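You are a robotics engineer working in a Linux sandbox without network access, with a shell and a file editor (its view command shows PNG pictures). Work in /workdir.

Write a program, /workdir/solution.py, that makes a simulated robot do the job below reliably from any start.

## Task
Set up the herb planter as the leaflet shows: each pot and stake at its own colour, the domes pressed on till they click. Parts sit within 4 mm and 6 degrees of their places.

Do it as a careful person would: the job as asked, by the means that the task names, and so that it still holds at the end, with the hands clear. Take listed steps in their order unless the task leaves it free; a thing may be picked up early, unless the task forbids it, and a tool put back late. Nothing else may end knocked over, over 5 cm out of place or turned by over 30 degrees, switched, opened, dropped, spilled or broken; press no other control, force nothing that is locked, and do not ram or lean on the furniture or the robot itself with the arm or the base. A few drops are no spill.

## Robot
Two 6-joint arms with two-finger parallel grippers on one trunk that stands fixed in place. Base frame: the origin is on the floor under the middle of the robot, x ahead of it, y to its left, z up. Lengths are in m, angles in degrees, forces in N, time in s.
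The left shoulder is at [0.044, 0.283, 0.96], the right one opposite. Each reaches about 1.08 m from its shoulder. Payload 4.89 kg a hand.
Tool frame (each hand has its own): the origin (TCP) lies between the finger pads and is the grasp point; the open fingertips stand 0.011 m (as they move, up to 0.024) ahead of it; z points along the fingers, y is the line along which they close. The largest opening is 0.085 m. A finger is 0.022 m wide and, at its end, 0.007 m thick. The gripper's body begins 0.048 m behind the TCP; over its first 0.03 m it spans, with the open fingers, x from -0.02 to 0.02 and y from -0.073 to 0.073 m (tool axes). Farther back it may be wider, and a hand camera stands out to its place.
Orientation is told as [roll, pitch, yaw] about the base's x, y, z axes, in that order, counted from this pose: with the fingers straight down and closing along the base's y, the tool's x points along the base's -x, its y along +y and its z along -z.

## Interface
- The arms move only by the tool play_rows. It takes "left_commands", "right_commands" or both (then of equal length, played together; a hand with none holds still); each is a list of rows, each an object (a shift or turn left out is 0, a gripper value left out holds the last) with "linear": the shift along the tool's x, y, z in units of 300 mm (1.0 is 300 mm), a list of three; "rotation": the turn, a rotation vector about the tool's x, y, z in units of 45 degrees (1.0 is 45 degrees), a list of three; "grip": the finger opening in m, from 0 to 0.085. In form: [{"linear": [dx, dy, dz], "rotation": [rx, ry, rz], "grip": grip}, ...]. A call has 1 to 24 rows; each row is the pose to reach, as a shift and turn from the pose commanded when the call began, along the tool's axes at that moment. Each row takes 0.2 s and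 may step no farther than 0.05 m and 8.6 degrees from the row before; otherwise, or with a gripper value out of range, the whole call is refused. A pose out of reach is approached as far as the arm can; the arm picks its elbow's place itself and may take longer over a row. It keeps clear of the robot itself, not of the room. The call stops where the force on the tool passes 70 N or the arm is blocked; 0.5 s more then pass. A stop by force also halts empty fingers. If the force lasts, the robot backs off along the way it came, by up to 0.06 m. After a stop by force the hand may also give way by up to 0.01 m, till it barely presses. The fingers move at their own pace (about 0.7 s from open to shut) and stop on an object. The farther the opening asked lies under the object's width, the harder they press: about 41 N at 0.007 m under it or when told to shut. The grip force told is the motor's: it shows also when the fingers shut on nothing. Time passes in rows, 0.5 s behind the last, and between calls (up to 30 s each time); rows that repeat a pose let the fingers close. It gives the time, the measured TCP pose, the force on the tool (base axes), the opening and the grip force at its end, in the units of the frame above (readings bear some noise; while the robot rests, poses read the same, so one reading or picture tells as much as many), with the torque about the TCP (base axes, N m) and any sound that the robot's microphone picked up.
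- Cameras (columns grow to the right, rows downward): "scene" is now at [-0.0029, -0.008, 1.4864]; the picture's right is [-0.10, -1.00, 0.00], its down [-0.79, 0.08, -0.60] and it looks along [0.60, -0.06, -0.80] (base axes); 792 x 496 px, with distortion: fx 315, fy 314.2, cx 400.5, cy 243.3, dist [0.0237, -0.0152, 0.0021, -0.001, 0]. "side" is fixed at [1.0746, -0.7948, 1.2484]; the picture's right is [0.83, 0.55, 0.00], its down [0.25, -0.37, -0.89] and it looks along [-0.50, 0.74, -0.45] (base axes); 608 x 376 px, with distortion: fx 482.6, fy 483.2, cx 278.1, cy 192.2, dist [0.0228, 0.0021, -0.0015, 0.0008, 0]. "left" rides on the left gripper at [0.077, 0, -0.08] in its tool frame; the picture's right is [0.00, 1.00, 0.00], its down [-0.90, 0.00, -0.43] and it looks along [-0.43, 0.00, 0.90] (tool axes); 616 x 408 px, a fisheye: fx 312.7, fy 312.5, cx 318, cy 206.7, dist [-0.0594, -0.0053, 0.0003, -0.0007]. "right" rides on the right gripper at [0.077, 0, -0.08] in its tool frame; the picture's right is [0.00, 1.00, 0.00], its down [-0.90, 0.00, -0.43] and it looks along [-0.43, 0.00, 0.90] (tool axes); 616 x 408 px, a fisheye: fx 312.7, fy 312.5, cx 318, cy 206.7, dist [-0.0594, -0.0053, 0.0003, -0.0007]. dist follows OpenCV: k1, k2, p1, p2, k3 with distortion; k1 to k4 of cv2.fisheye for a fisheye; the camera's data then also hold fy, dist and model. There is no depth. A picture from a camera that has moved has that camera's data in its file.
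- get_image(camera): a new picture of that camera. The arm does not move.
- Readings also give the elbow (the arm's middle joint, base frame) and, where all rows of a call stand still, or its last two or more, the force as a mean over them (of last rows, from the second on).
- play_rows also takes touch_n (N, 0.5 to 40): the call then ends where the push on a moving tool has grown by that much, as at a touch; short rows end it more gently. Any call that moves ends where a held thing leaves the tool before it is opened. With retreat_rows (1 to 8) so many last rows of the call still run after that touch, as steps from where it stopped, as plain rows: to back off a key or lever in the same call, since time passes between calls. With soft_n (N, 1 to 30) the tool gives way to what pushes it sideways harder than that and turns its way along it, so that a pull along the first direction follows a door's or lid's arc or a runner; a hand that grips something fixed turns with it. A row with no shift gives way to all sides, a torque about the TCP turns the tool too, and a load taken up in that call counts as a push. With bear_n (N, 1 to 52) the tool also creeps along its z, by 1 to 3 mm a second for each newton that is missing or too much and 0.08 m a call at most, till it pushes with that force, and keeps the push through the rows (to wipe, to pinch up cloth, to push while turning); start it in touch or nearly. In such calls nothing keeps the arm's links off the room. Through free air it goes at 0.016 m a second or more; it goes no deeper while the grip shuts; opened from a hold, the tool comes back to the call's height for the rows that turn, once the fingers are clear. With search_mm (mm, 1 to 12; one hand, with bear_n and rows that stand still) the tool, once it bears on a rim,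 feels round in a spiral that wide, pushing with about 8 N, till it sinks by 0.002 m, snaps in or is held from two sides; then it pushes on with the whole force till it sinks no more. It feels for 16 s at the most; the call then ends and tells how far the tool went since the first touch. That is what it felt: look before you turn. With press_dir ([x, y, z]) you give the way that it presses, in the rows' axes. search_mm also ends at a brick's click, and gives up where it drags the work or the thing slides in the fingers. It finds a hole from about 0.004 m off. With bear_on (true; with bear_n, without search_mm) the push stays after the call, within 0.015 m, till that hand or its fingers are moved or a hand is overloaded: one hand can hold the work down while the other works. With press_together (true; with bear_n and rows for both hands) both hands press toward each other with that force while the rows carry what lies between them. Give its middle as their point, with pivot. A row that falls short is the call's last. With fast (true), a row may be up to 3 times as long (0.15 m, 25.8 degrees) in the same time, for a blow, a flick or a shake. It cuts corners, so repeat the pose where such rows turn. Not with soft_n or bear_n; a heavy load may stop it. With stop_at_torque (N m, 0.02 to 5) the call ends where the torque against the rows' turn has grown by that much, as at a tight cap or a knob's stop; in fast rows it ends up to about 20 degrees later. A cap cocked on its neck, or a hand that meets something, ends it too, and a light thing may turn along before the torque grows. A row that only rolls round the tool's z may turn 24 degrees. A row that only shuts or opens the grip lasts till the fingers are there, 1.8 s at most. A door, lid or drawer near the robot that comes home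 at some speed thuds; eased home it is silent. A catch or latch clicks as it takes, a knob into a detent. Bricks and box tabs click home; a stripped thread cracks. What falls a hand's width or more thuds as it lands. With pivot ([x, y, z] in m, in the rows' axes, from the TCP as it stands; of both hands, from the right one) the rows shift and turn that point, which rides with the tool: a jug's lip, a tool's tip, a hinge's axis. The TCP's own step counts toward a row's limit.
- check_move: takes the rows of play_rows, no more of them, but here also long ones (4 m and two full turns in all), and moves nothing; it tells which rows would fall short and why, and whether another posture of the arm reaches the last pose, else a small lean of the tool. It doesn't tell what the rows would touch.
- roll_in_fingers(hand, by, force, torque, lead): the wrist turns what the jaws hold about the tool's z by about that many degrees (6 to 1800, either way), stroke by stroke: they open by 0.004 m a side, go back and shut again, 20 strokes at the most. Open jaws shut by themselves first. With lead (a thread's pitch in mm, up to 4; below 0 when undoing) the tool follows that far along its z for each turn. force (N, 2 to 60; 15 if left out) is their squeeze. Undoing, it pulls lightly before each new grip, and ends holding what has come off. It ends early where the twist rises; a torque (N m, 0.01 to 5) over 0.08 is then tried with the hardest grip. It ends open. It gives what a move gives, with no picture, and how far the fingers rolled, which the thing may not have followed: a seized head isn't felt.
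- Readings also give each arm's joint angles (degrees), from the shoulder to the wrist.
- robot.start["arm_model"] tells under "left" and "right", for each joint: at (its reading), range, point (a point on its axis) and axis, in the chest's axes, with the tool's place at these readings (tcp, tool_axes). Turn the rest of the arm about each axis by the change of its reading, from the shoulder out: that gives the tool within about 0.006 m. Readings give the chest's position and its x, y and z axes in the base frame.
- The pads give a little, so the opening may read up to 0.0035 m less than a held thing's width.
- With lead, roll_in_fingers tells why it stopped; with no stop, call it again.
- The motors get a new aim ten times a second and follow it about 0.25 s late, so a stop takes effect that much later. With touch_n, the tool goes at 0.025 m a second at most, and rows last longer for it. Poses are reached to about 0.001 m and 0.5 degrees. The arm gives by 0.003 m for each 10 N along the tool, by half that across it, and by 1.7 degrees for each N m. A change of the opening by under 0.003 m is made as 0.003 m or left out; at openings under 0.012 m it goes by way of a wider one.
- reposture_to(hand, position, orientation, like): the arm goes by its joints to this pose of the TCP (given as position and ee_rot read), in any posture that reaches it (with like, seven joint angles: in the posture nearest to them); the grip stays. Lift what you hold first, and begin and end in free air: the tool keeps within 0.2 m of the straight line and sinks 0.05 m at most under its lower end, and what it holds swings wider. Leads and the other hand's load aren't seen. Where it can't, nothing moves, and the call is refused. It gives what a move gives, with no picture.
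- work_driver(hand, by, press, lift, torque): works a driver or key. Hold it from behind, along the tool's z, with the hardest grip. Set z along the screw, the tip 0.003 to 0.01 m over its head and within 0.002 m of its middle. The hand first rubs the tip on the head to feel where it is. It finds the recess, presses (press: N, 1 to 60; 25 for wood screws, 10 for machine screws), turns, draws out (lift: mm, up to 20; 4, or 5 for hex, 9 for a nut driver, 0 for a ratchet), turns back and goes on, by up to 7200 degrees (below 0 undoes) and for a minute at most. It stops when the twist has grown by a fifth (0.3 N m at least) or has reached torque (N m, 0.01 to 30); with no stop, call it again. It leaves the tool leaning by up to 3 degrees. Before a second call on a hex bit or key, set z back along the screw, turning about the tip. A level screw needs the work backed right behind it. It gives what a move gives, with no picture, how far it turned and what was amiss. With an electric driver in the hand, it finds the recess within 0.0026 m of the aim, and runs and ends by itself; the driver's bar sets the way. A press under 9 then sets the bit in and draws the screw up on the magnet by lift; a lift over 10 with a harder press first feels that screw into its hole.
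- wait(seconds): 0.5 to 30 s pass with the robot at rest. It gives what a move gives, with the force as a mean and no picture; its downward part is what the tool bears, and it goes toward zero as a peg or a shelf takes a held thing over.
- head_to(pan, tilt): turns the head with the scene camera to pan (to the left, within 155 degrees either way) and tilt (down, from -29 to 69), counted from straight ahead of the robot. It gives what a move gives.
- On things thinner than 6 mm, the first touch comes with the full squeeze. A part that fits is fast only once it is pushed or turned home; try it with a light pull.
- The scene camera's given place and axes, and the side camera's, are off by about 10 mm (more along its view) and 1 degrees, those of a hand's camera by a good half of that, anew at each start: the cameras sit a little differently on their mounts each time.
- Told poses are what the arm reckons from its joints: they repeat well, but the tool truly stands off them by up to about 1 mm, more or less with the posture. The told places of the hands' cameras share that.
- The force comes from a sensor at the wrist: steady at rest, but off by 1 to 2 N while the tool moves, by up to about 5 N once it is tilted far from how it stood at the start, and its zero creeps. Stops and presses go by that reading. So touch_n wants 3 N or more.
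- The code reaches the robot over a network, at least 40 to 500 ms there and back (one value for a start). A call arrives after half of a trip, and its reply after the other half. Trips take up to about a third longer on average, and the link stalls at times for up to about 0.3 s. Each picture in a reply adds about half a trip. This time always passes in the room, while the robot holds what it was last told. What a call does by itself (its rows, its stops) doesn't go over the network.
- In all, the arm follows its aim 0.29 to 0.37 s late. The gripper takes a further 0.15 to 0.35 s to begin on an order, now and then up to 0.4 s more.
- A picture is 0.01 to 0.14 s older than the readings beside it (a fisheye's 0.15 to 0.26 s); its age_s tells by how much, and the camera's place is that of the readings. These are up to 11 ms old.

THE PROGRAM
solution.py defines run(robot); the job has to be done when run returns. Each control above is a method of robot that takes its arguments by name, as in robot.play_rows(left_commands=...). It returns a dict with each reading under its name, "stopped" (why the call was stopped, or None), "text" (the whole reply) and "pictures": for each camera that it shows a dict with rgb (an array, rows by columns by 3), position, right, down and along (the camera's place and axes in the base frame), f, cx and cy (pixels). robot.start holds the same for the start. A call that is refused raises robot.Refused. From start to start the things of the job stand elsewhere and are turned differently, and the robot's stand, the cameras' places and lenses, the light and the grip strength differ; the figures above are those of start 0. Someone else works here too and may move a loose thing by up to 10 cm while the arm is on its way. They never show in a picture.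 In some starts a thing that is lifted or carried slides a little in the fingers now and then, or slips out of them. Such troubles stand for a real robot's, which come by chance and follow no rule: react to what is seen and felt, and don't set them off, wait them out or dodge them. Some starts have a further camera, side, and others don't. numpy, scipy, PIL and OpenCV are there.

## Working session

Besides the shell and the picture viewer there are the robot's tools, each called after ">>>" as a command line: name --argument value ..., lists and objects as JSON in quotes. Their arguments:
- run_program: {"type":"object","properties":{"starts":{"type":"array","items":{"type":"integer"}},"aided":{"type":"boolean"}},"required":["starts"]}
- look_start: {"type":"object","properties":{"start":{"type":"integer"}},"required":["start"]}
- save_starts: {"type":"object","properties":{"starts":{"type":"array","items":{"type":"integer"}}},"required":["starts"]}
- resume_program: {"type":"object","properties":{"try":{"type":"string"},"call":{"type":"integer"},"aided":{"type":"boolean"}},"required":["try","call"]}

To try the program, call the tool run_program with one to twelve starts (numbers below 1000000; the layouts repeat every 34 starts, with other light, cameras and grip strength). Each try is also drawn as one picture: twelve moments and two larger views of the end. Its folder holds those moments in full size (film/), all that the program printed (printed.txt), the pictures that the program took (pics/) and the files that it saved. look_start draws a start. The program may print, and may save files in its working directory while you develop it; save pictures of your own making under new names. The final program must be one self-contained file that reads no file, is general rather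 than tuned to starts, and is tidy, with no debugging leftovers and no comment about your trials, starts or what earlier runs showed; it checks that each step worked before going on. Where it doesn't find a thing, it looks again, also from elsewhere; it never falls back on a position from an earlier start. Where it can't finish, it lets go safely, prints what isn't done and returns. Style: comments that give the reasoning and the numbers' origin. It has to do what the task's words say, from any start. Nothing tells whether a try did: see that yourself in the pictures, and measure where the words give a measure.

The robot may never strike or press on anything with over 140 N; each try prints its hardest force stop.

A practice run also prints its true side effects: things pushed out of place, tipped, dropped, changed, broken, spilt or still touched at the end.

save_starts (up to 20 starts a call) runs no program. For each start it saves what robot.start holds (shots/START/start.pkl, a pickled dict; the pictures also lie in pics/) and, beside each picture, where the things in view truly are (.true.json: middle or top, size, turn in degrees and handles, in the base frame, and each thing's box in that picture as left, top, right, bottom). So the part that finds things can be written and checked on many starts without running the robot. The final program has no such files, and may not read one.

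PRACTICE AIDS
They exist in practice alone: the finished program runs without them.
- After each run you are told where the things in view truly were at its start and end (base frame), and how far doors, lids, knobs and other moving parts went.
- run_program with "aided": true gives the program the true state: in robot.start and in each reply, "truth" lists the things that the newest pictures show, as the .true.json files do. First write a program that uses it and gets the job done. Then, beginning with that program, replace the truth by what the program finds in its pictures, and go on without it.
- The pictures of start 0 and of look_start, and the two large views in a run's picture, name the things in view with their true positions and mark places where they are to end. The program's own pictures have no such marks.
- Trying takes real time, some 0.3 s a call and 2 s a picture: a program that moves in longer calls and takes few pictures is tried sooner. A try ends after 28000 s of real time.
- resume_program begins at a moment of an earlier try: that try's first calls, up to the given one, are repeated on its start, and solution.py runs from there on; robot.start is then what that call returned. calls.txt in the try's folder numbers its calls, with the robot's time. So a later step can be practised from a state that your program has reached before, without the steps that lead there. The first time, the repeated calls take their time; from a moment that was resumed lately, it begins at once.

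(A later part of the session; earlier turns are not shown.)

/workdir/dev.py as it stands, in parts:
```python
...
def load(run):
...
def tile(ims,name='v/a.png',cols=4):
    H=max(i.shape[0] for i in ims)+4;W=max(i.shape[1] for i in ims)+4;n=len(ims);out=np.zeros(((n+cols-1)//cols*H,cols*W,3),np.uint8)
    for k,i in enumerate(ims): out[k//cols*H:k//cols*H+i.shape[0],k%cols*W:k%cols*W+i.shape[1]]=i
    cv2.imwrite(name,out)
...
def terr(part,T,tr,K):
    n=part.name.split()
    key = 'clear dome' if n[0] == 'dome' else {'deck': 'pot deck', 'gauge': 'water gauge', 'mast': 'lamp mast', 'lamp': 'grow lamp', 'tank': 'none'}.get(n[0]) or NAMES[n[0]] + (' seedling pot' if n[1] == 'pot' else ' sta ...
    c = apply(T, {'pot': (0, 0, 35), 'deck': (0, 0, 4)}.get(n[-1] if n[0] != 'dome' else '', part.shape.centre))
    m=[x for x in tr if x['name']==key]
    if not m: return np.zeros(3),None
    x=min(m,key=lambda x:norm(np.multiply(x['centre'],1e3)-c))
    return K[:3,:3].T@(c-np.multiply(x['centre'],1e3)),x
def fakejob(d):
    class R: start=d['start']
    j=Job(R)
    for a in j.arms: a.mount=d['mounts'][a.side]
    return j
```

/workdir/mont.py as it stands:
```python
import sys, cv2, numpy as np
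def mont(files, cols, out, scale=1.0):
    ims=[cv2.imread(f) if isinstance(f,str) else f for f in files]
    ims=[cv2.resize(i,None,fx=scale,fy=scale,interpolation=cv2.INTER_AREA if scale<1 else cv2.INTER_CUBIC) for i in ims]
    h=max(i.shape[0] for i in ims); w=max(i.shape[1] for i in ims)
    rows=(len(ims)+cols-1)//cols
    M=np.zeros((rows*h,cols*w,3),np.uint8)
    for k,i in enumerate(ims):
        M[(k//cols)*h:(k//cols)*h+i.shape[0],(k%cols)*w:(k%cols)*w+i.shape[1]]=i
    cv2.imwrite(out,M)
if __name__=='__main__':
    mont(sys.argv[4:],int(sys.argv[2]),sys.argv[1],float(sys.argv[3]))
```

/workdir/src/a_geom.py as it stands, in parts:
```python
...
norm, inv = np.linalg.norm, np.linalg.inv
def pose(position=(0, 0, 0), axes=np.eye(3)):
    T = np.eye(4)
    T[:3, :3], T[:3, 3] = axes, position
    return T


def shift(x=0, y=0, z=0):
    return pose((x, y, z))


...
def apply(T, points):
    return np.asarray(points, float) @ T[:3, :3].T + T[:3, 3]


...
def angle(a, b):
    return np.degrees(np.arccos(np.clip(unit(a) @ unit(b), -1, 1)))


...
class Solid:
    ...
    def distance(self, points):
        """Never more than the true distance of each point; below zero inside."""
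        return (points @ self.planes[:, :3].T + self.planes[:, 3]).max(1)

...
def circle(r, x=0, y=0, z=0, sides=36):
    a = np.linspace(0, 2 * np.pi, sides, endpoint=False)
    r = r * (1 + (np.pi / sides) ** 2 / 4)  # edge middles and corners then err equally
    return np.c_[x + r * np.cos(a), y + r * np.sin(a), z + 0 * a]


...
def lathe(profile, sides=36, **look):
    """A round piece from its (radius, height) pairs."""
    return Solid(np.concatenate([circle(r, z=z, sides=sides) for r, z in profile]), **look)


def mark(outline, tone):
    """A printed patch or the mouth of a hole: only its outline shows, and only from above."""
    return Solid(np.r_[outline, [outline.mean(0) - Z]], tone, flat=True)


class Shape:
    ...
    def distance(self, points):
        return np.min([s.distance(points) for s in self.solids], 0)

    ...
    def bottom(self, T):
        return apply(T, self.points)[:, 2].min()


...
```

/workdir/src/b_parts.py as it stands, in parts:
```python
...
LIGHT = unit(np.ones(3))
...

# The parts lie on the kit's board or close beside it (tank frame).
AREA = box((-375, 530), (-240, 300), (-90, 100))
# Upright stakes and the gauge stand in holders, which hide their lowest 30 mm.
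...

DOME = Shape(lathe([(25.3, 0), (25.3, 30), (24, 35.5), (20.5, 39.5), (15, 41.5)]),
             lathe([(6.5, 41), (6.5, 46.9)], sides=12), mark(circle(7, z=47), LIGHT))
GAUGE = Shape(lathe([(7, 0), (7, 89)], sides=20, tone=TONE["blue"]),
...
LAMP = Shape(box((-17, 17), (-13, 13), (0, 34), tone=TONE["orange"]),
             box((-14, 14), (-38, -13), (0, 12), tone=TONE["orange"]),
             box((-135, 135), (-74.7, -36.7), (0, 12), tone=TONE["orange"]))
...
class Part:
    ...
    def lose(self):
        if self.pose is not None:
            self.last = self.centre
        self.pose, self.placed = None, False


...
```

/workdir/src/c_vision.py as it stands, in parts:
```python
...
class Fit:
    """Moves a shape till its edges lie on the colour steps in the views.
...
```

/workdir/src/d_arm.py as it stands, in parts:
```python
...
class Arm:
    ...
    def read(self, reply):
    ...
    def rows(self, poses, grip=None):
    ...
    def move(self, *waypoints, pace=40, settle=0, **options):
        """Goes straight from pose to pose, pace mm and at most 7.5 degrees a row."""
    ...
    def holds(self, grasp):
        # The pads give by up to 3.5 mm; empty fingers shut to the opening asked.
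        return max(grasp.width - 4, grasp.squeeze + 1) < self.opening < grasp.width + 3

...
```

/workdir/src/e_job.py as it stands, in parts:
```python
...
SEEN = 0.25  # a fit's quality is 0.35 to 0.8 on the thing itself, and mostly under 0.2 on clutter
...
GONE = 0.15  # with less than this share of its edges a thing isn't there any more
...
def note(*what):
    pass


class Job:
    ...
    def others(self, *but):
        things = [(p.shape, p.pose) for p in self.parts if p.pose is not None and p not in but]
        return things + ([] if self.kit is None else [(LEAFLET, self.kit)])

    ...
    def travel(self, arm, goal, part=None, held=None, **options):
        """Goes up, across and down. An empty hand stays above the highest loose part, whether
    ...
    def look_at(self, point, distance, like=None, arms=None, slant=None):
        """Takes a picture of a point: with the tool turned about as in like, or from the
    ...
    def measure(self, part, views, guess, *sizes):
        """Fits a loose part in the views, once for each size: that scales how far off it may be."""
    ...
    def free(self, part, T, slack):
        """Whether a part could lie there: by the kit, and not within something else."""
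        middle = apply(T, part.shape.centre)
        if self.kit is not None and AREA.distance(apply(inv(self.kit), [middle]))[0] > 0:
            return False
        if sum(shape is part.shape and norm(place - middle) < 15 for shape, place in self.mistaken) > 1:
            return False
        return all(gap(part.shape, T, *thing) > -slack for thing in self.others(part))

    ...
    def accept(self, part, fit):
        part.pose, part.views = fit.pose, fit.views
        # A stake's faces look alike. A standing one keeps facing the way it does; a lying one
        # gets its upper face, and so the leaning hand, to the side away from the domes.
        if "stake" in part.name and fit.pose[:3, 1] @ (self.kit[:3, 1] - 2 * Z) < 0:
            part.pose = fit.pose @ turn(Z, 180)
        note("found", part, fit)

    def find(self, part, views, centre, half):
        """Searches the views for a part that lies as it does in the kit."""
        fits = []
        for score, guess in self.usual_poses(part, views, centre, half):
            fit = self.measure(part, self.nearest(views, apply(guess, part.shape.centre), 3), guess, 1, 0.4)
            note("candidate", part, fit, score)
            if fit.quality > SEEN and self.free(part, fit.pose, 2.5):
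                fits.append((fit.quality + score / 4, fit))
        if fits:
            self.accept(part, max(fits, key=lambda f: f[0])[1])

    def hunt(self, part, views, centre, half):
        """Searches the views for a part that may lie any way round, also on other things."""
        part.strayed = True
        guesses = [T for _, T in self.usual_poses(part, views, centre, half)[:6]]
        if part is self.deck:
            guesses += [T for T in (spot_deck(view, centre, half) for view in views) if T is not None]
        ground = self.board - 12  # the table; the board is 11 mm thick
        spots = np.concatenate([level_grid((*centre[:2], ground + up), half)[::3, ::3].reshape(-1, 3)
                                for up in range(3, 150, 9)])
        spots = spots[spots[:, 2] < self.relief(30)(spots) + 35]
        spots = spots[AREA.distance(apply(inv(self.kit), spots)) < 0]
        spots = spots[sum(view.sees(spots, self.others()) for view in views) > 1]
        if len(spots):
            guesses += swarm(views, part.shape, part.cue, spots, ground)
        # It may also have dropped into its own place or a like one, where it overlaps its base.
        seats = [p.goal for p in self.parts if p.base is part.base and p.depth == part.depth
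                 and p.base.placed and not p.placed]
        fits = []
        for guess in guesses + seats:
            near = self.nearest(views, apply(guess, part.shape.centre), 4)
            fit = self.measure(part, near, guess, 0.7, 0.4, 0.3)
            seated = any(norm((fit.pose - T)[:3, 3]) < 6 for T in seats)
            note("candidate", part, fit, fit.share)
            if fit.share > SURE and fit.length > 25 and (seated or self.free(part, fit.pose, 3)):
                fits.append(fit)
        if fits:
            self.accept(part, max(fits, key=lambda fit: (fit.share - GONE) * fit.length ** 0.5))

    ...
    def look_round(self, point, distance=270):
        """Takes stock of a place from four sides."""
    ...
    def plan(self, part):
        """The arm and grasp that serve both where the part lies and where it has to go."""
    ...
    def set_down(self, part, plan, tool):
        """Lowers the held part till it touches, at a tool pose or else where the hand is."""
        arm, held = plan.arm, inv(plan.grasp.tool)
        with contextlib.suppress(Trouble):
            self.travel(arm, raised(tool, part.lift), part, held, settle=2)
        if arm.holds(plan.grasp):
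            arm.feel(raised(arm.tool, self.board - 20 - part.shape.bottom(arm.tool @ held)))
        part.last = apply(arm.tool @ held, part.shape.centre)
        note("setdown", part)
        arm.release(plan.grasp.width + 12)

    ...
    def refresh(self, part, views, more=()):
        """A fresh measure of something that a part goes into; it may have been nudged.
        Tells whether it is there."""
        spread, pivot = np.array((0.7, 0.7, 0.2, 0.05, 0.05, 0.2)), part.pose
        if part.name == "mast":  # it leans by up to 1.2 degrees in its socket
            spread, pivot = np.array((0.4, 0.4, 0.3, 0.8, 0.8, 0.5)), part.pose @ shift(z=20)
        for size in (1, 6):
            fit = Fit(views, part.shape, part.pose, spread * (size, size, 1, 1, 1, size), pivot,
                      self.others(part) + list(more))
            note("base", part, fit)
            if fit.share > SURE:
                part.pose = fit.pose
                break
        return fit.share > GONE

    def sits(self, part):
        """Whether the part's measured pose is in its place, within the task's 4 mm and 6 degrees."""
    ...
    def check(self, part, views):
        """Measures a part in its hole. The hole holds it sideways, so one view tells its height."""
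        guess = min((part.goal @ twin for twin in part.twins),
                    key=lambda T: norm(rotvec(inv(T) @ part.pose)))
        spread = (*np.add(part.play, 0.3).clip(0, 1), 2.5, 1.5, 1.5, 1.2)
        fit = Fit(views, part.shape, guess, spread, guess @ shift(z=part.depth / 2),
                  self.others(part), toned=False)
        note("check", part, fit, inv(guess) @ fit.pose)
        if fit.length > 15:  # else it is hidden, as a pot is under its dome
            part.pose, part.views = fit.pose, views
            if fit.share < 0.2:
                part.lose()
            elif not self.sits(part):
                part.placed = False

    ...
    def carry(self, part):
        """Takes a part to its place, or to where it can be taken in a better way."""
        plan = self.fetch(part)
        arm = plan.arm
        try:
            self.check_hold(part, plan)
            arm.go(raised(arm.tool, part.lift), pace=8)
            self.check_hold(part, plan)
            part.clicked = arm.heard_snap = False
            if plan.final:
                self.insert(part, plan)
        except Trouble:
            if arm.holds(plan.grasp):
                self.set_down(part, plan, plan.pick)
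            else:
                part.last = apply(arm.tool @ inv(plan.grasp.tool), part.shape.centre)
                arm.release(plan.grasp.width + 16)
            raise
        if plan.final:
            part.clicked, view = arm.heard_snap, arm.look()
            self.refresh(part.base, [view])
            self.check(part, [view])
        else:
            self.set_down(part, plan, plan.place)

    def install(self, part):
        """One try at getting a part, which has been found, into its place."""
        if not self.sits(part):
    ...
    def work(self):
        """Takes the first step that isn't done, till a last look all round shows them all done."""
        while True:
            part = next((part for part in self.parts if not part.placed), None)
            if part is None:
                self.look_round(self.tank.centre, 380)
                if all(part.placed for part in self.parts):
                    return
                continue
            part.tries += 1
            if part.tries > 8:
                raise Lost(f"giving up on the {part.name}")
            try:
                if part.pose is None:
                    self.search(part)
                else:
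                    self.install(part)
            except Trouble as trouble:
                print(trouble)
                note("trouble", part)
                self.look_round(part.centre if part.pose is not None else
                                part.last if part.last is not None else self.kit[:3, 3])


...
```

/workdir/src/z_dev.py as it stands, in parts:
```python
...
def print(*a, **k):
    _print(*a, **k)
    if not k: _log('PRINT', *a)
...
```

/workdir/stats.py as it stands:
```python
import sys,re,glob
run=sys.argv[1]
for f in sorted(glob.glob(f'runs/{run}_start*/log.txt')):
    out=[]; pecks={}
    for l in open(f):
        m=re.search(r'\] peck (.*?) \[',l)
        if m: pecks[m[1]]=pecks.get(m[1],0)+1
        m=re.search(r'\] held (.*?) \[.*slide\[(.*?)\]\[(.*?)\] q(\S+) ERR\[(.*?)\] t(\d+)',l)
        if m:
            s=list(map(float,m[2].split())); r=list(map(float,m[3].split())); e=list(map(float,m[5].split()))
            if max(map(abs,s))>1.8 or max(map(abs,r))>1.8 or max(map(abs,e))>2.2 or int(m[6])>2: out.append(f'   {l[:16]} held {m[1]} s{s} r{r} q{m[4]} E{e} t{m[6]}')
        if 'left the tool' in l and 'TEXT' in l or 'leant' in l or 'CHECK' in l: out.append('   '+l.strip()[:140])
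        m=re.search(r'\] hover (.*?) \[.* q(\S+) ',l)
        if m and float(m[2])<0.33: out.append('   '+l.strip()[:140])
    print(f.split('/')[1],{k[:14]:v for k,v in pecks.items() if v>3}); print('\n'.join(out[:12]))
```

View /workdir/v/a.png

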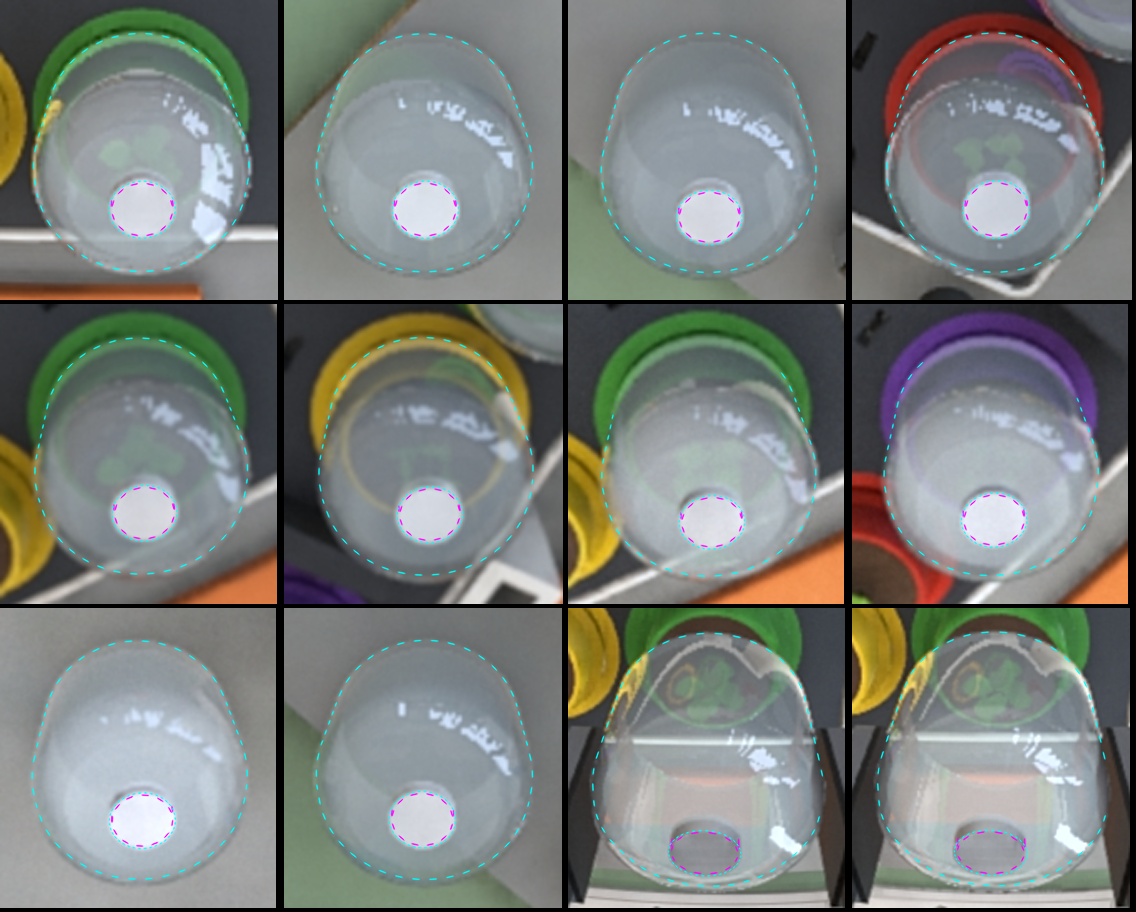

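```bash
cd /workdir && python - <<'EOF'
p='src/b_parts.py'; s=open(p).read()
s=s.replace("lathe([(25.3, 0), (25.3, 30), (24, 35.5), (20.5, 39.5), (15, 41.5)])","lathe([(25.5, 0), (25.6, 31), (24.7, 36.5), (21.3, 40.3), (15, 42)])")
s=s.replace("lathe([(6.5, 41), (6.5, 46.9)], sides=12), mark(circle(7, z=47), LIGHT)","lathe([(6.8, 41), (6.8, 46.9)], sides=12), mark(circle(7, z=47), LIGHT)")
open(p,'w').write(s)
EOF
python t24.py; cat > t25.py <<'EOF'
from dev import *
import collections
D=collections.defaultdict(list)
for run in ['019_start%d'%s for s in (1,2,5,6,7,8,9,10,11,29,31)]:
    d=load(run); j=fakejob(d); n=collections.Counter()
    for e in d['events']:
        if e['what'] in('hover','check') and e['part'].startswith('dome') and len(e['views'])==1 and e['share']>0.4 and n[e['what']]<4:
            n[e['what']]+=1
            tr=d['shots'][e['views'][0]]['truth']; v=d['v'][e['views'][0]]
            for p in j.parts: p.pose=e['poses'][p.name]
            part=[p for p in j.parts if p.name==e['part']][0]; j.kit=e['K']@shift(0,132,816); j.board=e['board']
            if e['what']=='check': j.check(part,[v]); T=part.pose
            else: T=j.measure(part,[v],e['guess'],0.4).pose
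            D[e['what']].append(terr(part,T,tr,e['K'])[0])
for k,a in D.items(): print(k,len(a),np.mean(a,0),np.std(a,0),np.abs(a).max(0))
EOF
python t25.py
```

```text
z,r,kind [ 0 25  1]  | n 394 +0.06 iqr 0.15 s0.71 | n 280 -0.02 iqr 0.18 s0.90 | n 308 -0.07 iqr 0.37 s0.88
z,r,kind [ 3 26  1]  | n  68 -0.01 iqr 0.18 s0.79 | n  86 -0.07 iqr 0.41 s0.85 | n  44 -0.28 iqr 0.74 s0.84
z,r,kind [ 8 26  1]  | n  68 +0.02 iqr 0.23 s0.78 | n  87 -0.15 iqr 0.57 s0.84 | n  43 -0.27 iqr 0.59 s0.82
z,r,kind [13 26  1]  | n  68 +0.00 iqr 0.21 s0.76 | n  87 -0.18 iqr 0.66 s0.85 | n  36 -0.25 iqr 0.78 s0.85
z,r,kind [18 26  1]  | n  66 +0.05 iqr 0.21 s0.74 | n  84 -0.10 iqr 1.06 s0.88 | n  18 -0.04 iqr 1.35 s0.88
z,r,kind [23 26  1]  | n  68 +0.07 iqr 0.20 s0.72 | n  86 +0.11 iqr 0.57 s0.89 | n  13 -0.83 iqr 0.33 s0.88
z,r,kind [28 26  1]  | n  68 +0.01 iqr 0.34 s0.69 | n  86 -0.00 iqr 0.44 s0.90 |                           
z,r,kind [31 26  1]  | n 121 -0.03 iqr 0.25 s0.67 | n 150 +0.02 iqr 0.31 s0.90 |                           
z,r,kind [34 25  1]  | n  63 -0.02 iqr 0.30 s0.65 | n  87 -0.01 iqr 0.34 s0.87 |                           
z,r,kind [36 25  1]  | n 595 -0.34 iqr 0.84 s0.65 | n 709 -0.08 iqr 0.78 s0.81 | n 112 -0.04 iqr 0.65 s0.80
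z,r,kind [38 23  1]  |                            | n  12 +0.36 iqr 0.79 s0.88 | n  44 -0.04 iqr 0.54 s0.78
z,r,kind [40 21  1]  |                            | n  64 +0.33 iqr 0.68 s0.87 | n 234 +0.17 iqr 0.44 s0.75
z,r,kind [44  7  0]  | n  68 -0.00 iqr 0.21 s0.74 | n  86 -0.04 iqr 0.23 s0.74 | n  43 -0.07 iqr 0.20 s0.77
z,r,kind [47  7  0]  | n 400 +0.30 iqr 0.19 s0.76 | n 505 +0.26 iqr 0.13 s0.76 | n 241 +0.17 iqr 0.33 s0.71
z,r,kind [47  7  1]  |                            | n  10 -0.49 iqr 0.20 s0.86 |                           
z,r,kind [47  7  2]  | n1212 +0.06 iqr 0.18 s0.76 | n1557 +0.03 iqr 0.17 s0.77 | n 754 -0.03 iqr 0.43 s0.72
hover 44 [-0.39 -0.23  0.59] [0.67 0.61 0.87] [1.76 1.53 1.89]
check 44 [-0.33 -0.25  0.23] [0.57 0.51 0.56] [1.45 1.25 1.19]
```

```bash
cd /workdir && grep -h "\] check .* stake" runs/019_*/log.txt | sed -E 's/.* sh([0-9.]+) L([0-9]+) .*/\2 \1/' | sort -n | awk '$1>=5{a[$1]=a[$1]" "$2*100} END{for(k=5;k<60;k++) if(k in a) print k":"a[k]}' | cut -c1-100;  echo pots; grep -h "\] check .* pot" runs/019_*/log.txt | grep -v dome | sed -E 's/.* sh([0-9.]+) L([0-9]+) .*/\2 \1/' | sort -n | awk '$1>=5&&$1<40{a[$1]=a[$1]" "$2*100} END{for(k=5;k<60;k++) if(k in a) print k":"a[k]}' | cut -c1-100; python stats.py 019 | cut -c1-170 | grep -v "held dome" | head -50
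```

```text
6: 44
8: 34 39 39 42 42 45 46 50 52 53 53 53 56 58
9: 19 33 38 38 48 49 51 53 53 53 54 54 55
10: 20 24 54 55 55 56
11: 55 57
12: 56 59
13: 55 55 56 57 57 62 62 64 64 64 64 64 64 66 67 67 67 67 67 69 70
14: 58 59 64 64 65 65 67 67 69 70 71 71
15: 50 67
16: 60 67 68
17: 57 59 62
18: 49 62 73
19: 53
20: 65 68
21: 51 56 62 66 72
23: 55 65
24: 68
25: 69
26: 63 65
28: 69
30: 66
31: 68
32: 61 69
33: 56 68 73
35: 57 59
36: 71
37: 59 68
38: 75
39: 72
40: 57 68
pots
5: 30 31 34 36 40 42
6: 35 39
7: 41
9: 30 44
12: 31 38
13: 58
14: 40
15: 59
16: 34 36 38 41 55
17: 38 40 54 70
18: 60
19: 48
22: 47
019_start0 {}

019_start1 {'green stake': 4}

019_start10 {}
   [165 372s p40] hover dome for the green pot [201.5 -45.8 752.4] t0.2 y45.2 q0.29 sh0.49 L59 [29]  ERR[-1.6 -0.1  1.9] t0 y88
019_start11 {}
   [121 240s p31] hover yellow pot [-320.1  -19.1  749.9] t0.8 y44.5 q0.00 sh0.02 L78 [0]  ERR[-25.9 -16.8  -1.1] t0 y-115
019_start2 {}

019_start29 {}
   [230 458s p50] hover dome for the red pot [309.5  12.4 751.2] t0.7 y44.0 q0.07 sh0.05 L60 [6]  ERR[ 41.5 -62.4   0.7] t0 y5
019_start31 {'green stake': 4, 'yellow stake': 4, 'gauge': 4}

019_start5 {'dome for the g': 8}

019_start6 {'dome for the g': 8}

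019_start7 {}

019_start8 {'dome for the g': 6, 'dome for the y': 4, 'red stake': 6}

019_start9 {'dome for the y': 8}
```

```bash
cd /workdir && cat > t26.py <<'EOF'
from dev import *
import collections
D=collections.defaultdict(list)
for run in ['019_start%d'%s for s in (0,1,11,29,31)]:
    d=load(run); j=fakejob(d); n=0
    for e in d['events']:
        if e['what']=='check' and e['part'].startswith('dome') and len(e['views'])>1 and n<16:
            n+=1; vs=d['v'][e['views']]
            for p in j.parts: p.pose=e['poses'][p.name]
            part=[p for p in j.parts if p.name==e['part']][0]; j.kit=e['K']@shift(0,132,816)
            f=Fit(vs,DOME,e['guess'],(1,1,2.5,1.5,1.5,1.2),e['guess']@shift(z=6),j.others(part))
            D['gone' if run=='019_start0' and 'green' in e['part'] else 'there'].append((int(f.share*100),int(f.quality*100)))
for k,a in D.items(): print(k,sorted(a))
# per-solid shares for the lamp
d=load('019_start0'); j=fakejob(d)
EOF
python t26.py
```

```text
gone [(23, 2), (23, 5), (24, 6), (24, 9)]
there [(51, 55), (51, 60), (51, 66), (52, 56), (52, 59), (52, 65), (53, 58), (53, 66), (54, 57), (54, 60), (54, 60), (55, 60), (55, 63), (55, 64), (55, 69), (56, 60), (56, 61), (56, 61), (56, 62), (56, 66), (57, 60), (57, 61), (57, 64), (57, 65), (58, 60), (58, 62), (58, 63), (58, 65), (58, 65), (58, 67), (58, 68), (59, 59), (59, 61), (59, 63), (59, 64), (59, 64), (59, 65), (60, 64), (60, 70), (60, 71), (61, 66), (61, 71), (62, 64), (62, 66), (62, 72), (62, 74), (63, 66), (63, 68), (64, 67), (65, 67), (65, 68), (65, 68), (65, 68), (65, 70), (66, 70), (66, 77), (67, 72), (68, 75), (68, 76), (69, 76), (71, 78), (72, 75), (72, 76), (72, 78)]
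```

```bash
cd /workdir && python - <<'EOF'
p='src/e_job.py'; s=open(p).read()
def rep(a,b):
    global s
    assert s.count(a)==1,(s.count(a),a)
    s=s.replace(a,b)
rep('''        if self.kit is not None and AREA.distance(apply(inv(self.kit), [middle]))[0] > 0:
            return False
''','''        if self.kit is not None and AREA.distance(apply(inv(self.kit), [middle]))[0] > 0:
            return False
        if part.shape.bottom(T) < self.board - BOARD - 2 * slack:
            return False
''')
rep('''ground = self.board - 12  # the table; the board is 11 mm thick''','''ground = self.board - BOARD''')
rep('''if fit.quality > SEEN and self.free(part, fit.pose, 2.5):''','''if min(fit.quality, fit.share) > SEEN and self.free(part, fit.pose, 2.5):''')
rep('''                fits.append(fit)
        if fits:
            self.accept(part, max(fits, key=lambda fit: (fit.share - GONE) * fit.length ** 0.5))''','''                usual = angle(fit.pose[2, :3], part.rest[2, :3]) < 5  # of two good fits the likelier
                fits.append(((fit.share - GONE) * fit.length ** 0.5 * (1.3 if usual else 1), fit))
        if fits:
            self.accept(part, max(fits, key=lambda f: f[0])[1])''')
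rep('''        part.last = apply(arm.tool @ held, part.shape.centre)
        note("setdown", part)
''','''        part.pose, part.views = arm.tool @ held, []
        if not arm.holds(plan.grasp):
            part.lose()
        note("setdown", part)
''')
rep('''        return fit.share > GONE

''','''        return fit.share > GONE or fit.length < 12

''')
rep('''        Tells whether it is there."""''','''        Tells whether it is there, as far as can be seen."""''')
rep('''                  self.others(part), toned=False)
        note("check", part, fit, inv(guess) @ fit.pose)
        if fit.length > 15:  # else it is hidden, as a pot is under its dome
            part.pose, part.views = fit.pose, views
            if fit.share < 0.2:''','''                  self.others(part), toned=part.shape is DOME)
        note("check", part, fit, inv(guess) @ fit.pose)
        if fit.length > 12:  # else it is hidden, as a pot is under its dome
            part.pose, part.views = fit.pose, views
            if fit.quality < GONE:''')
rep('''        """Takes a part to its place, or to where it can be taken in a better way."""
''','''        """Takes a part to its place, or to where it can be taken in a better way."""
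        if part.shape is LAMP:  # once held, it may hide the mast's top
            arms, top = [self.plan(part).arm], part.base.pose @ shift(z=180)
            self.refresh(part.base, [view for slant in (Z - top[:3, 0] / 2, Z - top[:3, 1] / 2)
                                     for view in self.look_at(top[:3, 3], 170, None, arms, slant)])
''')
rep('''part.tries > 8''','''part.tries > 12''')
rep('''        else:
            self.set_down(part, plan, plan.place)
''','''        else:
            self.set_down(part, plan, plan.place)
            self.look_round(apply(plan.place, (0, 0, 0)))
''')
open(p,'w').write(s)
p='src/b_parts.py'; s=open(p).read()
rep('''# The parts lie on the kit's board or close beside it (tank frame).
''','''# The parts lie on the kit's board, which is so thick, or close beside it (tank frame).
BOARD = 11
''')
open(p,'w').write(s)
EOF
cp solution.py old/solution_019.py
cat > solution.py <<'EOF'
def run(robot):
    for k in range(3):
        r = robot.wait(seconds=4)
        print(r["time_s"], [l for l in r["text"].splitlines() if l.startswith("heard")])
EOF
```

```text
(no output)
```

>>> resume_program --try "019_start0" --call 420 --aided true

```text
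start 0: the program ran to its end; ended at 802 s after 3 calls; force stops 0; side effects: garden lamp is still touched; picture: runs/020_start0/film.png
truly, at the start (base frame, m): pot deck middle [0.539, -0.161, 0.773], turned -45.0 degrees; basil seedling pot middle [0.441, 0.054, 0.786], turned -45.0 degrees; basil stake middle [0.542, 0.209, 0.779], turned -45.0 degrees; dill seedling pot middle [0.318, 0.049, 0.786], turned -45.0 degrees; dill stake middle [0.474, 0.141, 0.779], turned -45.0 degrees; thyme seedling pot middle [0.407, 0.168, 0.786], turned -11.0 degrees; thyme stake middle [0.576, 0.243, 0.779], turned -45.0 degrees; cress seedling pot middle [0.377, -0.009, 0.786], turned -45.0 degrees; cress stake middle [0.508, 0.175, 0.779], turned -45.0 degrees; water gauge middle [0.825, -0.189, 0.795], turned -45.0 degrees; lamp mast middle [0.912, -0.205, 0.766], turned -45.0 degrees; grow lamp middle [0.744, 0.043, 0.768], turned -45.0 degrees; clear dome middle [0.777, -0.258, 0.774], turned -54.0 degrees; clear dome middle [0.769, -0.405, 0.774], turned -169.0 degrees; clear dome middle [0.813, -0.318, 0.774], turned -45.0 degrees; clear dome middle [0.699, -0.303, 0.774], turned -55.0 degrees
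truly, at the end (base frame, m): pot deck middle [0.633, -0.067, 0.821], turned -45.0 degrees; basil seedling pot middle [0.562, 0.015, 0.816], turned -60.0 degrees; basil stake middle [0.533, -0.015, 0.815], turned -45.0 degrees; dill seedling pot middle [0.607, -0.03, 0.816], turned -110.0 degrees; dill stake middle [0.578, -0.059, 0.815], turned -45.0 degrees; thyme seedling pot middle [0.67, -0.094, 0.816], turned -76.0 degrees; thyme stake middle [0.641, -0.123, 0.815], turned -45.0 degrees; cress seedling pot middle [0.715, -0.137, 0.816], turned -89.0 degrees; cress stake middle [0.686, -0.167, 0.815], turned -45.0 degrees; water gauge middle [0.712, -0.187, 0.806], turned 61.0 degrees; lamp mast middle [0.679, -0.022, 0.881], turned 135.0 degrees; grow lamp middle [0.743, 0.043, 0.779], turned -45.0 degrees; clear dome middle [0.67, -0.094, 0.845], turned -99.0 degrees; clear dome middle [0.607, -0.03, 0.845], turned -174.0 degrees; clear dome middle [0.562, 0.015, 0.845], turned 12.0 degrees; clear dome middle [0.715, -0.137, 0.845], turned -58.0 degrees
792.3 []
797.0 []
801.6 []
```

```bash
cd /workdir; ls runs/019_start0 | grep -v "^s[0-9]" ; ls runs/020_start0; cat src/[a-y]_*.py > solution.py; cat >> solution.py <<'EOF'


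import pickle
np.set_printoptions(suppress=True, precision=1, linewidth=200)
def run(robot):
    d = pickle.load(open('/workdir/runs/019_start0/dev.pkl', 'rb'))
    class R: start = {**d['start'], **robot.start}; Refused = robot.Refused; play_rows = robot.play_rows
    e = [e for e in d['events'] if e['what'] == 'hover2' and e['part'] == 'lamp'][0]; K = e['K']
    j = Job(R); arm = j.arms[0]; lamp = j.parts[-1]
    for p in j.parts: p.pose = e['poses'][p.name]
    j.kit, j.board = K @ shift(0, 132, 816), e['board']
    h = [e for e in d['events'] if e['what'] == 'held' and e['part'] == 'lamp'][0]
    lamp.pose = None
    def play(poses, grip=None, **o):
        print(len(poses), [(inv(K) @ T)[:3, 3].round().tolist() for T in poses])
        r = robot.play_rows(**arm.rows(poses), **o); arm.read(r)
        print(r['time_s'], [l for l in r['text'].splitlines() if l.startswith('heard')])
    arm.play = play
    j.travel(arm, h['tool'], lamp, h['held'], settle=3)
    r = robot.wait(seconds=2); print([l for l in r['text'].splitlines() if l.startswith('heard')])
    r = robot.get_image(camera='scene'); print([(t['name'], t['centre'], t['tilt']) for t in r['truth'] if t['name'] in ('grow lamp', 'basil seedling pot')])
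EOF
```

```text
calls.txt
dev.pkl
film
film.png
log.txt
pics
printed.txt
solution.py
calls.txt
film
film.png
printed.txt
solution.py
```

>>> resume_program --try "019_start0" --call 420 --aided true

```text
start 0: the program ran to its end; ended at 796 s after 3 calls; force stops 0; side effects: garden pot0 is still touched; garden dome2 is still touched; garden lamp is still touched; picture: runs/021_start0/film.png
truly, at the start (base frame, m): pot deck middle [0.539, -0.161, 0.773], turned -45.0 degrees; basil seedling pot middle [0.441, 0.054, 0.786], turned -45.0 degrees; basil stake middle [0.542, 0.209, 0.779], turned -45.0 degrees; dill seedling pot middle [0.318, 0.049, 0.786], turned -45.0 degrees; dill stake middle [0.474, 0.141, 0.779], turned -45.0 degrees; thyme seedling pot middle [0.407, 0.168, 0.786], turned -11.0 degrees; thyme stake middle [0.576, 0.243, 0.779], turned -45.0 degrees; cress seedling pot middle [0.377, -0.009, 0.786], turned -45.0 degrees; cress stake middle [0.508, 0.175, 0.779], turned -45.0 degrees; water gauge middle [0.825, -0.189, 0.795], turned -45.0 degrees; lamp mast middle [0.912, -0.205, 0.766], turned -45.0 degrees; grow lamp middle [0.744, 0.043, 0.768], turned -45.0 degrees; clear dome middle [0.777, -0.258, 0.774], turned -54.0 degrees; clear dome middle [0.769, -0.405, 0.774], turned -169.0 degrees; clear dome middle [0.813, -0.318, 0.774], turned -45.0 degrees; clear dome middle [0.699, -0.303, 0.774], turned -55.0 degrees
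truly, at the end (base frame, m): pot deck middle [0.631, -0.074, 0.821], turned -48.0 degrees; basil seedling pot middle [-0.054, 0.141, 0.822], turned 149.0 degrees; basil stake middle [0.534, -0.016, 0.815], turned -48.0 degrees; dill seedling pot middle [0.606, -0.035, 0.816], turned -102.0 degrees; dill stake middle [0.576, -0.063, 0.815], turned -48.0 degrees; thyme seedling pot middle [0.666, -0.102, 0.816], turned -99.0 degrees; thyme stake middle [0.636, -0.13, 0.815], turned -48.0 degrees; cress seedling pot middle [0.709, -0.15, 0.816], turned -85.0 degrees; cress stake middle [0.679, -0.177, 0.815], turned -48.0 degrees; water gauge middle [0.704, -0.197, 0.806], turned 53.0 degrees; lamp mast middle [0.678, -0.031, 0.881], turned 132.0 degrees; grow lamp middle [0.658, -0.045, 1.035], turned -44.0 degrees; clear dome middle [0.666, -0.102, 0.845], turned -122.0 degrees; clear dome middle [0.606, -0.035, 0.845], turned -166.0 degrees; clear dome middle [-0.04, 0.166, 0.822], turned 147.0 degrees; clear dome middle [0.709, -0.15, 0.845], turned -53.0 degrees
21 [[-4.0, 319.0, 837.0], [-4.0, 319.0, 871.0], [-4.0, 319.0, 904.0], [-4.0, 319.0, 937.0], [-4.0, 319.0, 971.0], [-4.0, 319.0, 1004.0], [-4.0, 319.0, 1037.0], [-4.0, 319.0, 1037.0], [-4.0, 307.0, 1037.0], [-4.0, 294.0, 1037.0], [-4.0, 282.0, 1037.0], [-4.0, 270.0, 1037.0], [-4.0, 258.0, 1037.0], [-4.0, 245.0, 1037.0], [-4.0, 233.0, 1037.0], [-4.0, 221.0, 1037.0], [-3.0, 209.0, 1037.0], [-3.0, 196.0, 1070.0], [-3.0, 196.0, 1070.0], [-3.0, 196.0, 1070.0], [-3.0, 196.0, 1070.0]]
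792.5 ['heard: thud']
[]
[('basil seedling pot', [-0.054, 0.141, 0.822], 90), ('grow lamp', [0.658, -0.045, 1.035], 8)]
```

```bash
cd /workdir && python - <<'EOF'
s=open('solution.py').read()
i=s.index("    def play(poses, grip=None, **o):\n        print(len")
s=s[:i]+'''    def state(tag):
        r = robot.get_image(camera='scene'); 
        print(tag, (inv(K) @ arm.tool)[:3, 3], arm.force, [(t['name'][:5], apply(inv(K), np.multiply(t['centre'], 1e3)).round().tolist(), t['tilt']) for t in r['truth'] if t['name'] in ('grow lamp', 'basil seedling pot')])
    T = arm.tool.copy(); T[2, 3] = 1037
    arm.move(T, pace=35, settle=2); state('up')
    for k in range(1, 9):
        arm.move(pose(K[:3, 1] * -15.4 * k) @ T, settle=1); state(k)
    arm.move(h['tool'], settle=2); state('end')
'''
open('solution.py','w').write(s)
EOF
```

```text
(no output)
```

>>> resume_program --try "019_start0" --call 420 --aided true

```text
start 0: the program ran to its end; ended at 804 s after 20 calls; force stops 0; side effects: garden pot0 on the floor; garden dome2 on the floor; garden lamp is still touched; picture: runs/022_start0/film.png
truly, at the start (base frame, m): pot deck middle [0.539, -0.161, 0.773], turned -45.0 degrees; basil seedling pot middle [0.441, 0.054, 0.786], turned -45.0 degrees; basil stake middle [0.542, 0.209, 0.779], turned -45.0 degrees; dill seedling pot middle [0.318, 0.049, 0.786], turned -45.0 degrees; dill stake middle [0.474, 0.141, 0.779], turned -45.0 degrees; thyme seedling pot middle [0.407, 0.168, 0.786], turned -11.0 degrees; thyme stake middle [0.576, 0.243, 0.779], turned -45.0 degrees; cress seedling pot middle [0.377, -0.009, 0.786], turned -45.0 degrees; cress stake middle [0.508, 0.175, 0.779], turned -45.0 degrees; water gauge middle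 [0.825, -0.189, 0.795], turned -45.0 degrees; lamp mast middle [0.912, -0.205, 0.766], turned -45.0 degrees; grow lamp middle [0.744, 0.043, 0.768], turned -45.0 degrees; clear dome middle [0.777, -0.258, 0.774], turned -54.0 degrees; clear dome middle [0.769, -0.405, 0.774], turned -169.0 degrees; clear dome middle [0.813, -0.318, 0.774], turned -45.0 degrees; clear dome middle [0.699, -0.303, 0.774], turned -55.0 degrees
truly, at the end (base frame, m): pot deck middle [0.628, -0.077, 0.821], turned -48.0 degrees; basil seedling pot middle [0.066, 0.468, 0.04], turned -82.0 degrees; basil stake middle [0.531, -0.018, 0.815], turned -48.0 degrees; dill seedling pot middle [0.603, -0.038, 0.816], turned -104.0 degrees; dill stake middle [0.574, -0.066, 0.815], turned -48.0 degrees; thyme seedling pot middle [0.664, -0.104, 0.816], turned -84.0 degrees; thyme stake middle [0.634, -0.132, 0.815], turned -48.0 degrees; cress seedling pot middle [0.706, -0.152, 0.816], turned -106.0 degrees; cress stake middle [0.557, -0.28, 0.748], turned 165.0 degrees; water gauge middle [0.702, -0.2, 0.806], turned 54.0 degrees; lamp mast middle [0.676, -0.033, 0.881], turned 132.0 degrees; grow lamp middle [0.658, -0.044, 1.033], turned -44.0 degrees; clear dome middle [0.664, -0.104, 0.845], turned -107.0 degrees; clear dome middle [0.603, -0.038, 0.845], turned -168.0 degrees; clear dome middle [0.078, 0.456, 0.063], turned 2.0 degrees; clear dome middle [0.706, -0.152, 0.845], turned -75.0 degrees
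up [  -4.1  319.1 1037. ] [-0.7  0.1 -1.4] [('basil', [-108.0, 140.0, 816.0], 0), ('grow ', [1.0, 290.0, 1001.0], 11)]
1 [  -3.   303.  1036.9] [ 0.4  0.3 -1.9] [('basil', [-108.0, 140.0, 816.0], 0), ('grow ', [1.0, 274.0, 1001.0], 11)]
2 [  -4.3  288.2 1036.7] [ 0.2  0.4 -1.5] [('basil', [-108.0, 140.0, 816.0], 0), ('grow ', [-0.0, 260.0, 1001.0], 11)]
3 [  -4.2  273.1 1037.7] [ 0.8  0.2 -1.3] [('basil', [-108.0, 140.0, 816.0], 0), ('grow ', [-0.0, 244.0, 1001.0], 11)]
4 [  -4.9  259.2 1038. ] [3.9 3.3 1. ] [('basil', [-108.0, 137.0, 818.0], 2), ('grow ', [-0.0, 230.0, 1002.0], 11)]
5 [  -3.2  241.7 1036.7] [2.7 3.4 0.2] [('basil', [-108.0, 132.0, 822.0], 7), ('grow ', [1.0, 213.0, 1001.0], 10)]
6 [  -4.2  226.5 1036.9] [3.1 3.  0.2] [('basil', [-108.0, 126.0, 826.0], 11), ('grow ', [0.0, 197.0, 1001.0], 10)]
7 [  -4.1  211.2 1037.8] [2.5 2.8 1.2] [('basil', [-108.0, 120.0, 829.0], 15), ('grow ', [0.0, 181.0, 1002.0], 10)]
8 [  -3.9  194.5 1036.6] [2.1 2.6 1. ] [('basil', [-108.0, 112.0, 831.0], 20), ('grow ', [1.0, 165.0, 1001.0], 10)]
end [  -3.8  195.5 1069. ] [ 0.2  0.4 -1.7] [('basil', [-778.0, 196.0, 51.0], 30), ('grow ', [2.0, 166.0, 1034.0], 9)]
```

```bash
cd /workdir && cat src/[a-z]_*.py > solution.py; grep -v candidate runs/018_start6/log.txt | grep "^\[\(19[0-9]\|2[0-3][0-9]\) " | cut -c1-175 | tail -27; python - <<'EOF'
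from dev import *
d=load('018_start6'); K=d['events'][0]['K']
for i in (44,45,46,47,48):
    print(i,[(t['name'][:5],apply(inv(K),np.multiply(t['centre'],1e3)).round(1).tolist(),t['yaw'],t['tilt']) for t in d['shots'][i]['truth'] if t['name'] in('pot deck','basil seedling pot','dill seedling pot')])
tile([cv2.imread(f'runs/018_start6/s{i:03d}.png') for i in (47,48)],'v/a.png',2)
EOF
```

```text
[211 485s p44] TEXT ['heard: snap']
[211 485s p44] pressed dome for the yellow pot [-44.5 141.1 891.7] r[ 0.0 -0.0 30.0] F [-2.4 -1.9 30.5] op 0.0 ['heard: snap'] 30
[212 487s p44] plan dome for the purple pot cost 1.8 right [343.8 -44.4 784.8] r[ 9.0 13.0 27.0] -> [ 45.8 141.3 858.0] r[-0.0  0.0 40.0]
[215 494s p45] hover dome for the purple pot [333.1 -39.4 752.4] t21.4 y47.7 q0.53 [53]  ERR[-0.5 -0.4  3.3] t23 y14
[215 494s p45] hover2 dome for the purple pot [333.2 -38.9 750.8] t21.7 y47.7 q0.45 [48 45 32 39]  ERR[-0.2  0.2  1.6] t23 y14
[215 494s p45] plan dome for the purple pot cost 2.1 right [345.2 -44.9 784.3] r[14.0 17.0 26.0] -> [ 45.8 141.3 858.0] r[-0.0  0.0 40.0]
[218 502s p46] hover dome for the purple pot [333.2 -39.4 752.1] t22.0 y48.0 q0.57 [56]  ERR[-0.2 -0.4  2.9] t23 y14
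[218 502s p46] hover2 dome for the purple pot [333.1 -39.3 751.9] t21.9 y48.3 q0.47 [54 47 36 47]  ERR[-0.3 -0.2  2.7] t23 y14
[222 511s p46] gripped dome for the purple pot [345.1 -45.2 786.2] r[15.0 17.0 27.0] F [ 0.4  0.4 -1.0] op 49.9 ['heard: snap']
[225 518s p46] MOVED clear dome [-44.0 141.0 846.0] -> [ 46.0 142.0 885.0] t1 y26
[225 518s p47] held dome for the purple pot [ 44.7 140.4 862.9] t0.0 y39.9 q0.22 [22] slide[1.3 0.0 1.1][-0.1 -0.4  0.0] q0.13/0.22 ERR[-1.4 -1.2  1.4] t1 y26
[225 518s p47] base deck [  1.0 132.8 817.0] t0.2 y0.0 q0.65 [64] d[ 0.2 -0.3  0.0][ 0.0 -0.0  0.0] ERR[ 0.1 -0.5  0.0] t0 y-0
[227 524s p47] TEXT ['heard: thud']
[227 524s p47] peck dome for the purple pot [0.0 0.0] [ 0.3 -0.2  1.7] F [0.8 0.7 0.0] op 50.7 ['heard: thud']
[228 526s p47] TEXT ['heard: thud']
[228 526s p47] peck dome for the purple pot [0.0 0.0] [ 0.2 -0.0  1.7] F [0.9 1.0 0.1] op 50.7 ['heard: thud', 'heard: thud']
[229 527s p47] peck dome for the purple pot [0.0 0.0] [0.1 0.3 1.4] F [-0.8  0.1  8.5] op 50.7 ['heard: thud', 'heard: thud']
[232 532s p47] MOVED basil seedling pot [-107.0  142.0  816.0] -> [-612.0 -141.0  822.0] t90 y207
[232 532s p47] MOVED clear dome [-107.0  142.0  845.0] -> [-44.0 142.0 845.0] t0 y-3
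[232 532s p47] MOVED clear dome [ 46.0 142.0 885.0] -> [ 48.0 142.0 846.0] t0 y26
[232 532s p47] MOVED clear dome [341.0 -43.0 771.0] -> [-599.0 -167.0  822.0] t90 y27
[232 532s p48] base deck [  0.6 133.6 817.0] t0.2 y-0.0 q0.62 [62] d[-0.4  0.9 -0.1][ 0.0  0.0 -0.0] ERR[-0.3  0.3 -0.0] t0 y-0
[232 532s p48] check dome for the purple pot [ 47.3 141.9 824.0] t1.7 y40.5 q0.61 [60] off[1.7 0.2 2.2][ 0.6 -1.7  0.5] ERR[-0.9  0.1  1.5] t0 y26
[235 539s p48] pressed dome for the purple pot [ 46.3 141.5 893.1] r[ 0.0  0.0 46.0] F [ 0.4 -0.2 -0.5] op 0.0 ['heard: thud', 'heard: thud'] 4
[236 542s p48] TEXT ['heard: snap']
[236 542s p48] pressed dome for the purple pot [ 46.3 141.8 891.7] r[ 0.0 -0.0 46.0] F [-5.7 -3.1 28.9] op 0.0 ['heard: thud', 'heard: thud', 'heard: snap'] 30
[237 544s p48] plan dome for the red pot cost 0.8 right [305.8  81.4 786.9] r[ 0.0 -0.0 44.0] -> [108.6 141.8 857.9] r[-0.0  0.0 30.0]
44 [('pot d', [0.9, 133.3, 821.0], -45.0, 0), ('basil', [-106.6, 142.1, 816.0], 74.0, 0), ('dill ', [-43.6, 141.2, 816.0], 155.0, 0)]
45 [('pot d', [0.9, 133.3, 821.0], -45.0, 0), ('basil', [-106.6, 142.1, 816.0], 74.0, 0), ('dill ', [-43.6, 141.2, 816.0], 155.0, 0)]
46 [('pot d', [0.9, 133.3, 821.0], -45.0, 0), ('basil', [-106.6, 142.1, 816.0], 74.0, 0), ('dill ', [-43.6, 141.2, 816.0], 155.0, 0)]
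47 [('pot d', [0.9, 133.3, 821.0], -45.0, 0), ('basil', [-106.6, 142.1, 816.0], 74.0, 0), ('dill ', [-43.6, 141.2, 816.0], 155.0, 0)]
48 [('pot d', [0.9, 133.3, 821.0], -45.0, 0), ('basil', [-611.5, -141.4, 822.0], 162.0, 90), ('dill ', [-44.3, 141.9, 816.0], 154.0, 0)]
```

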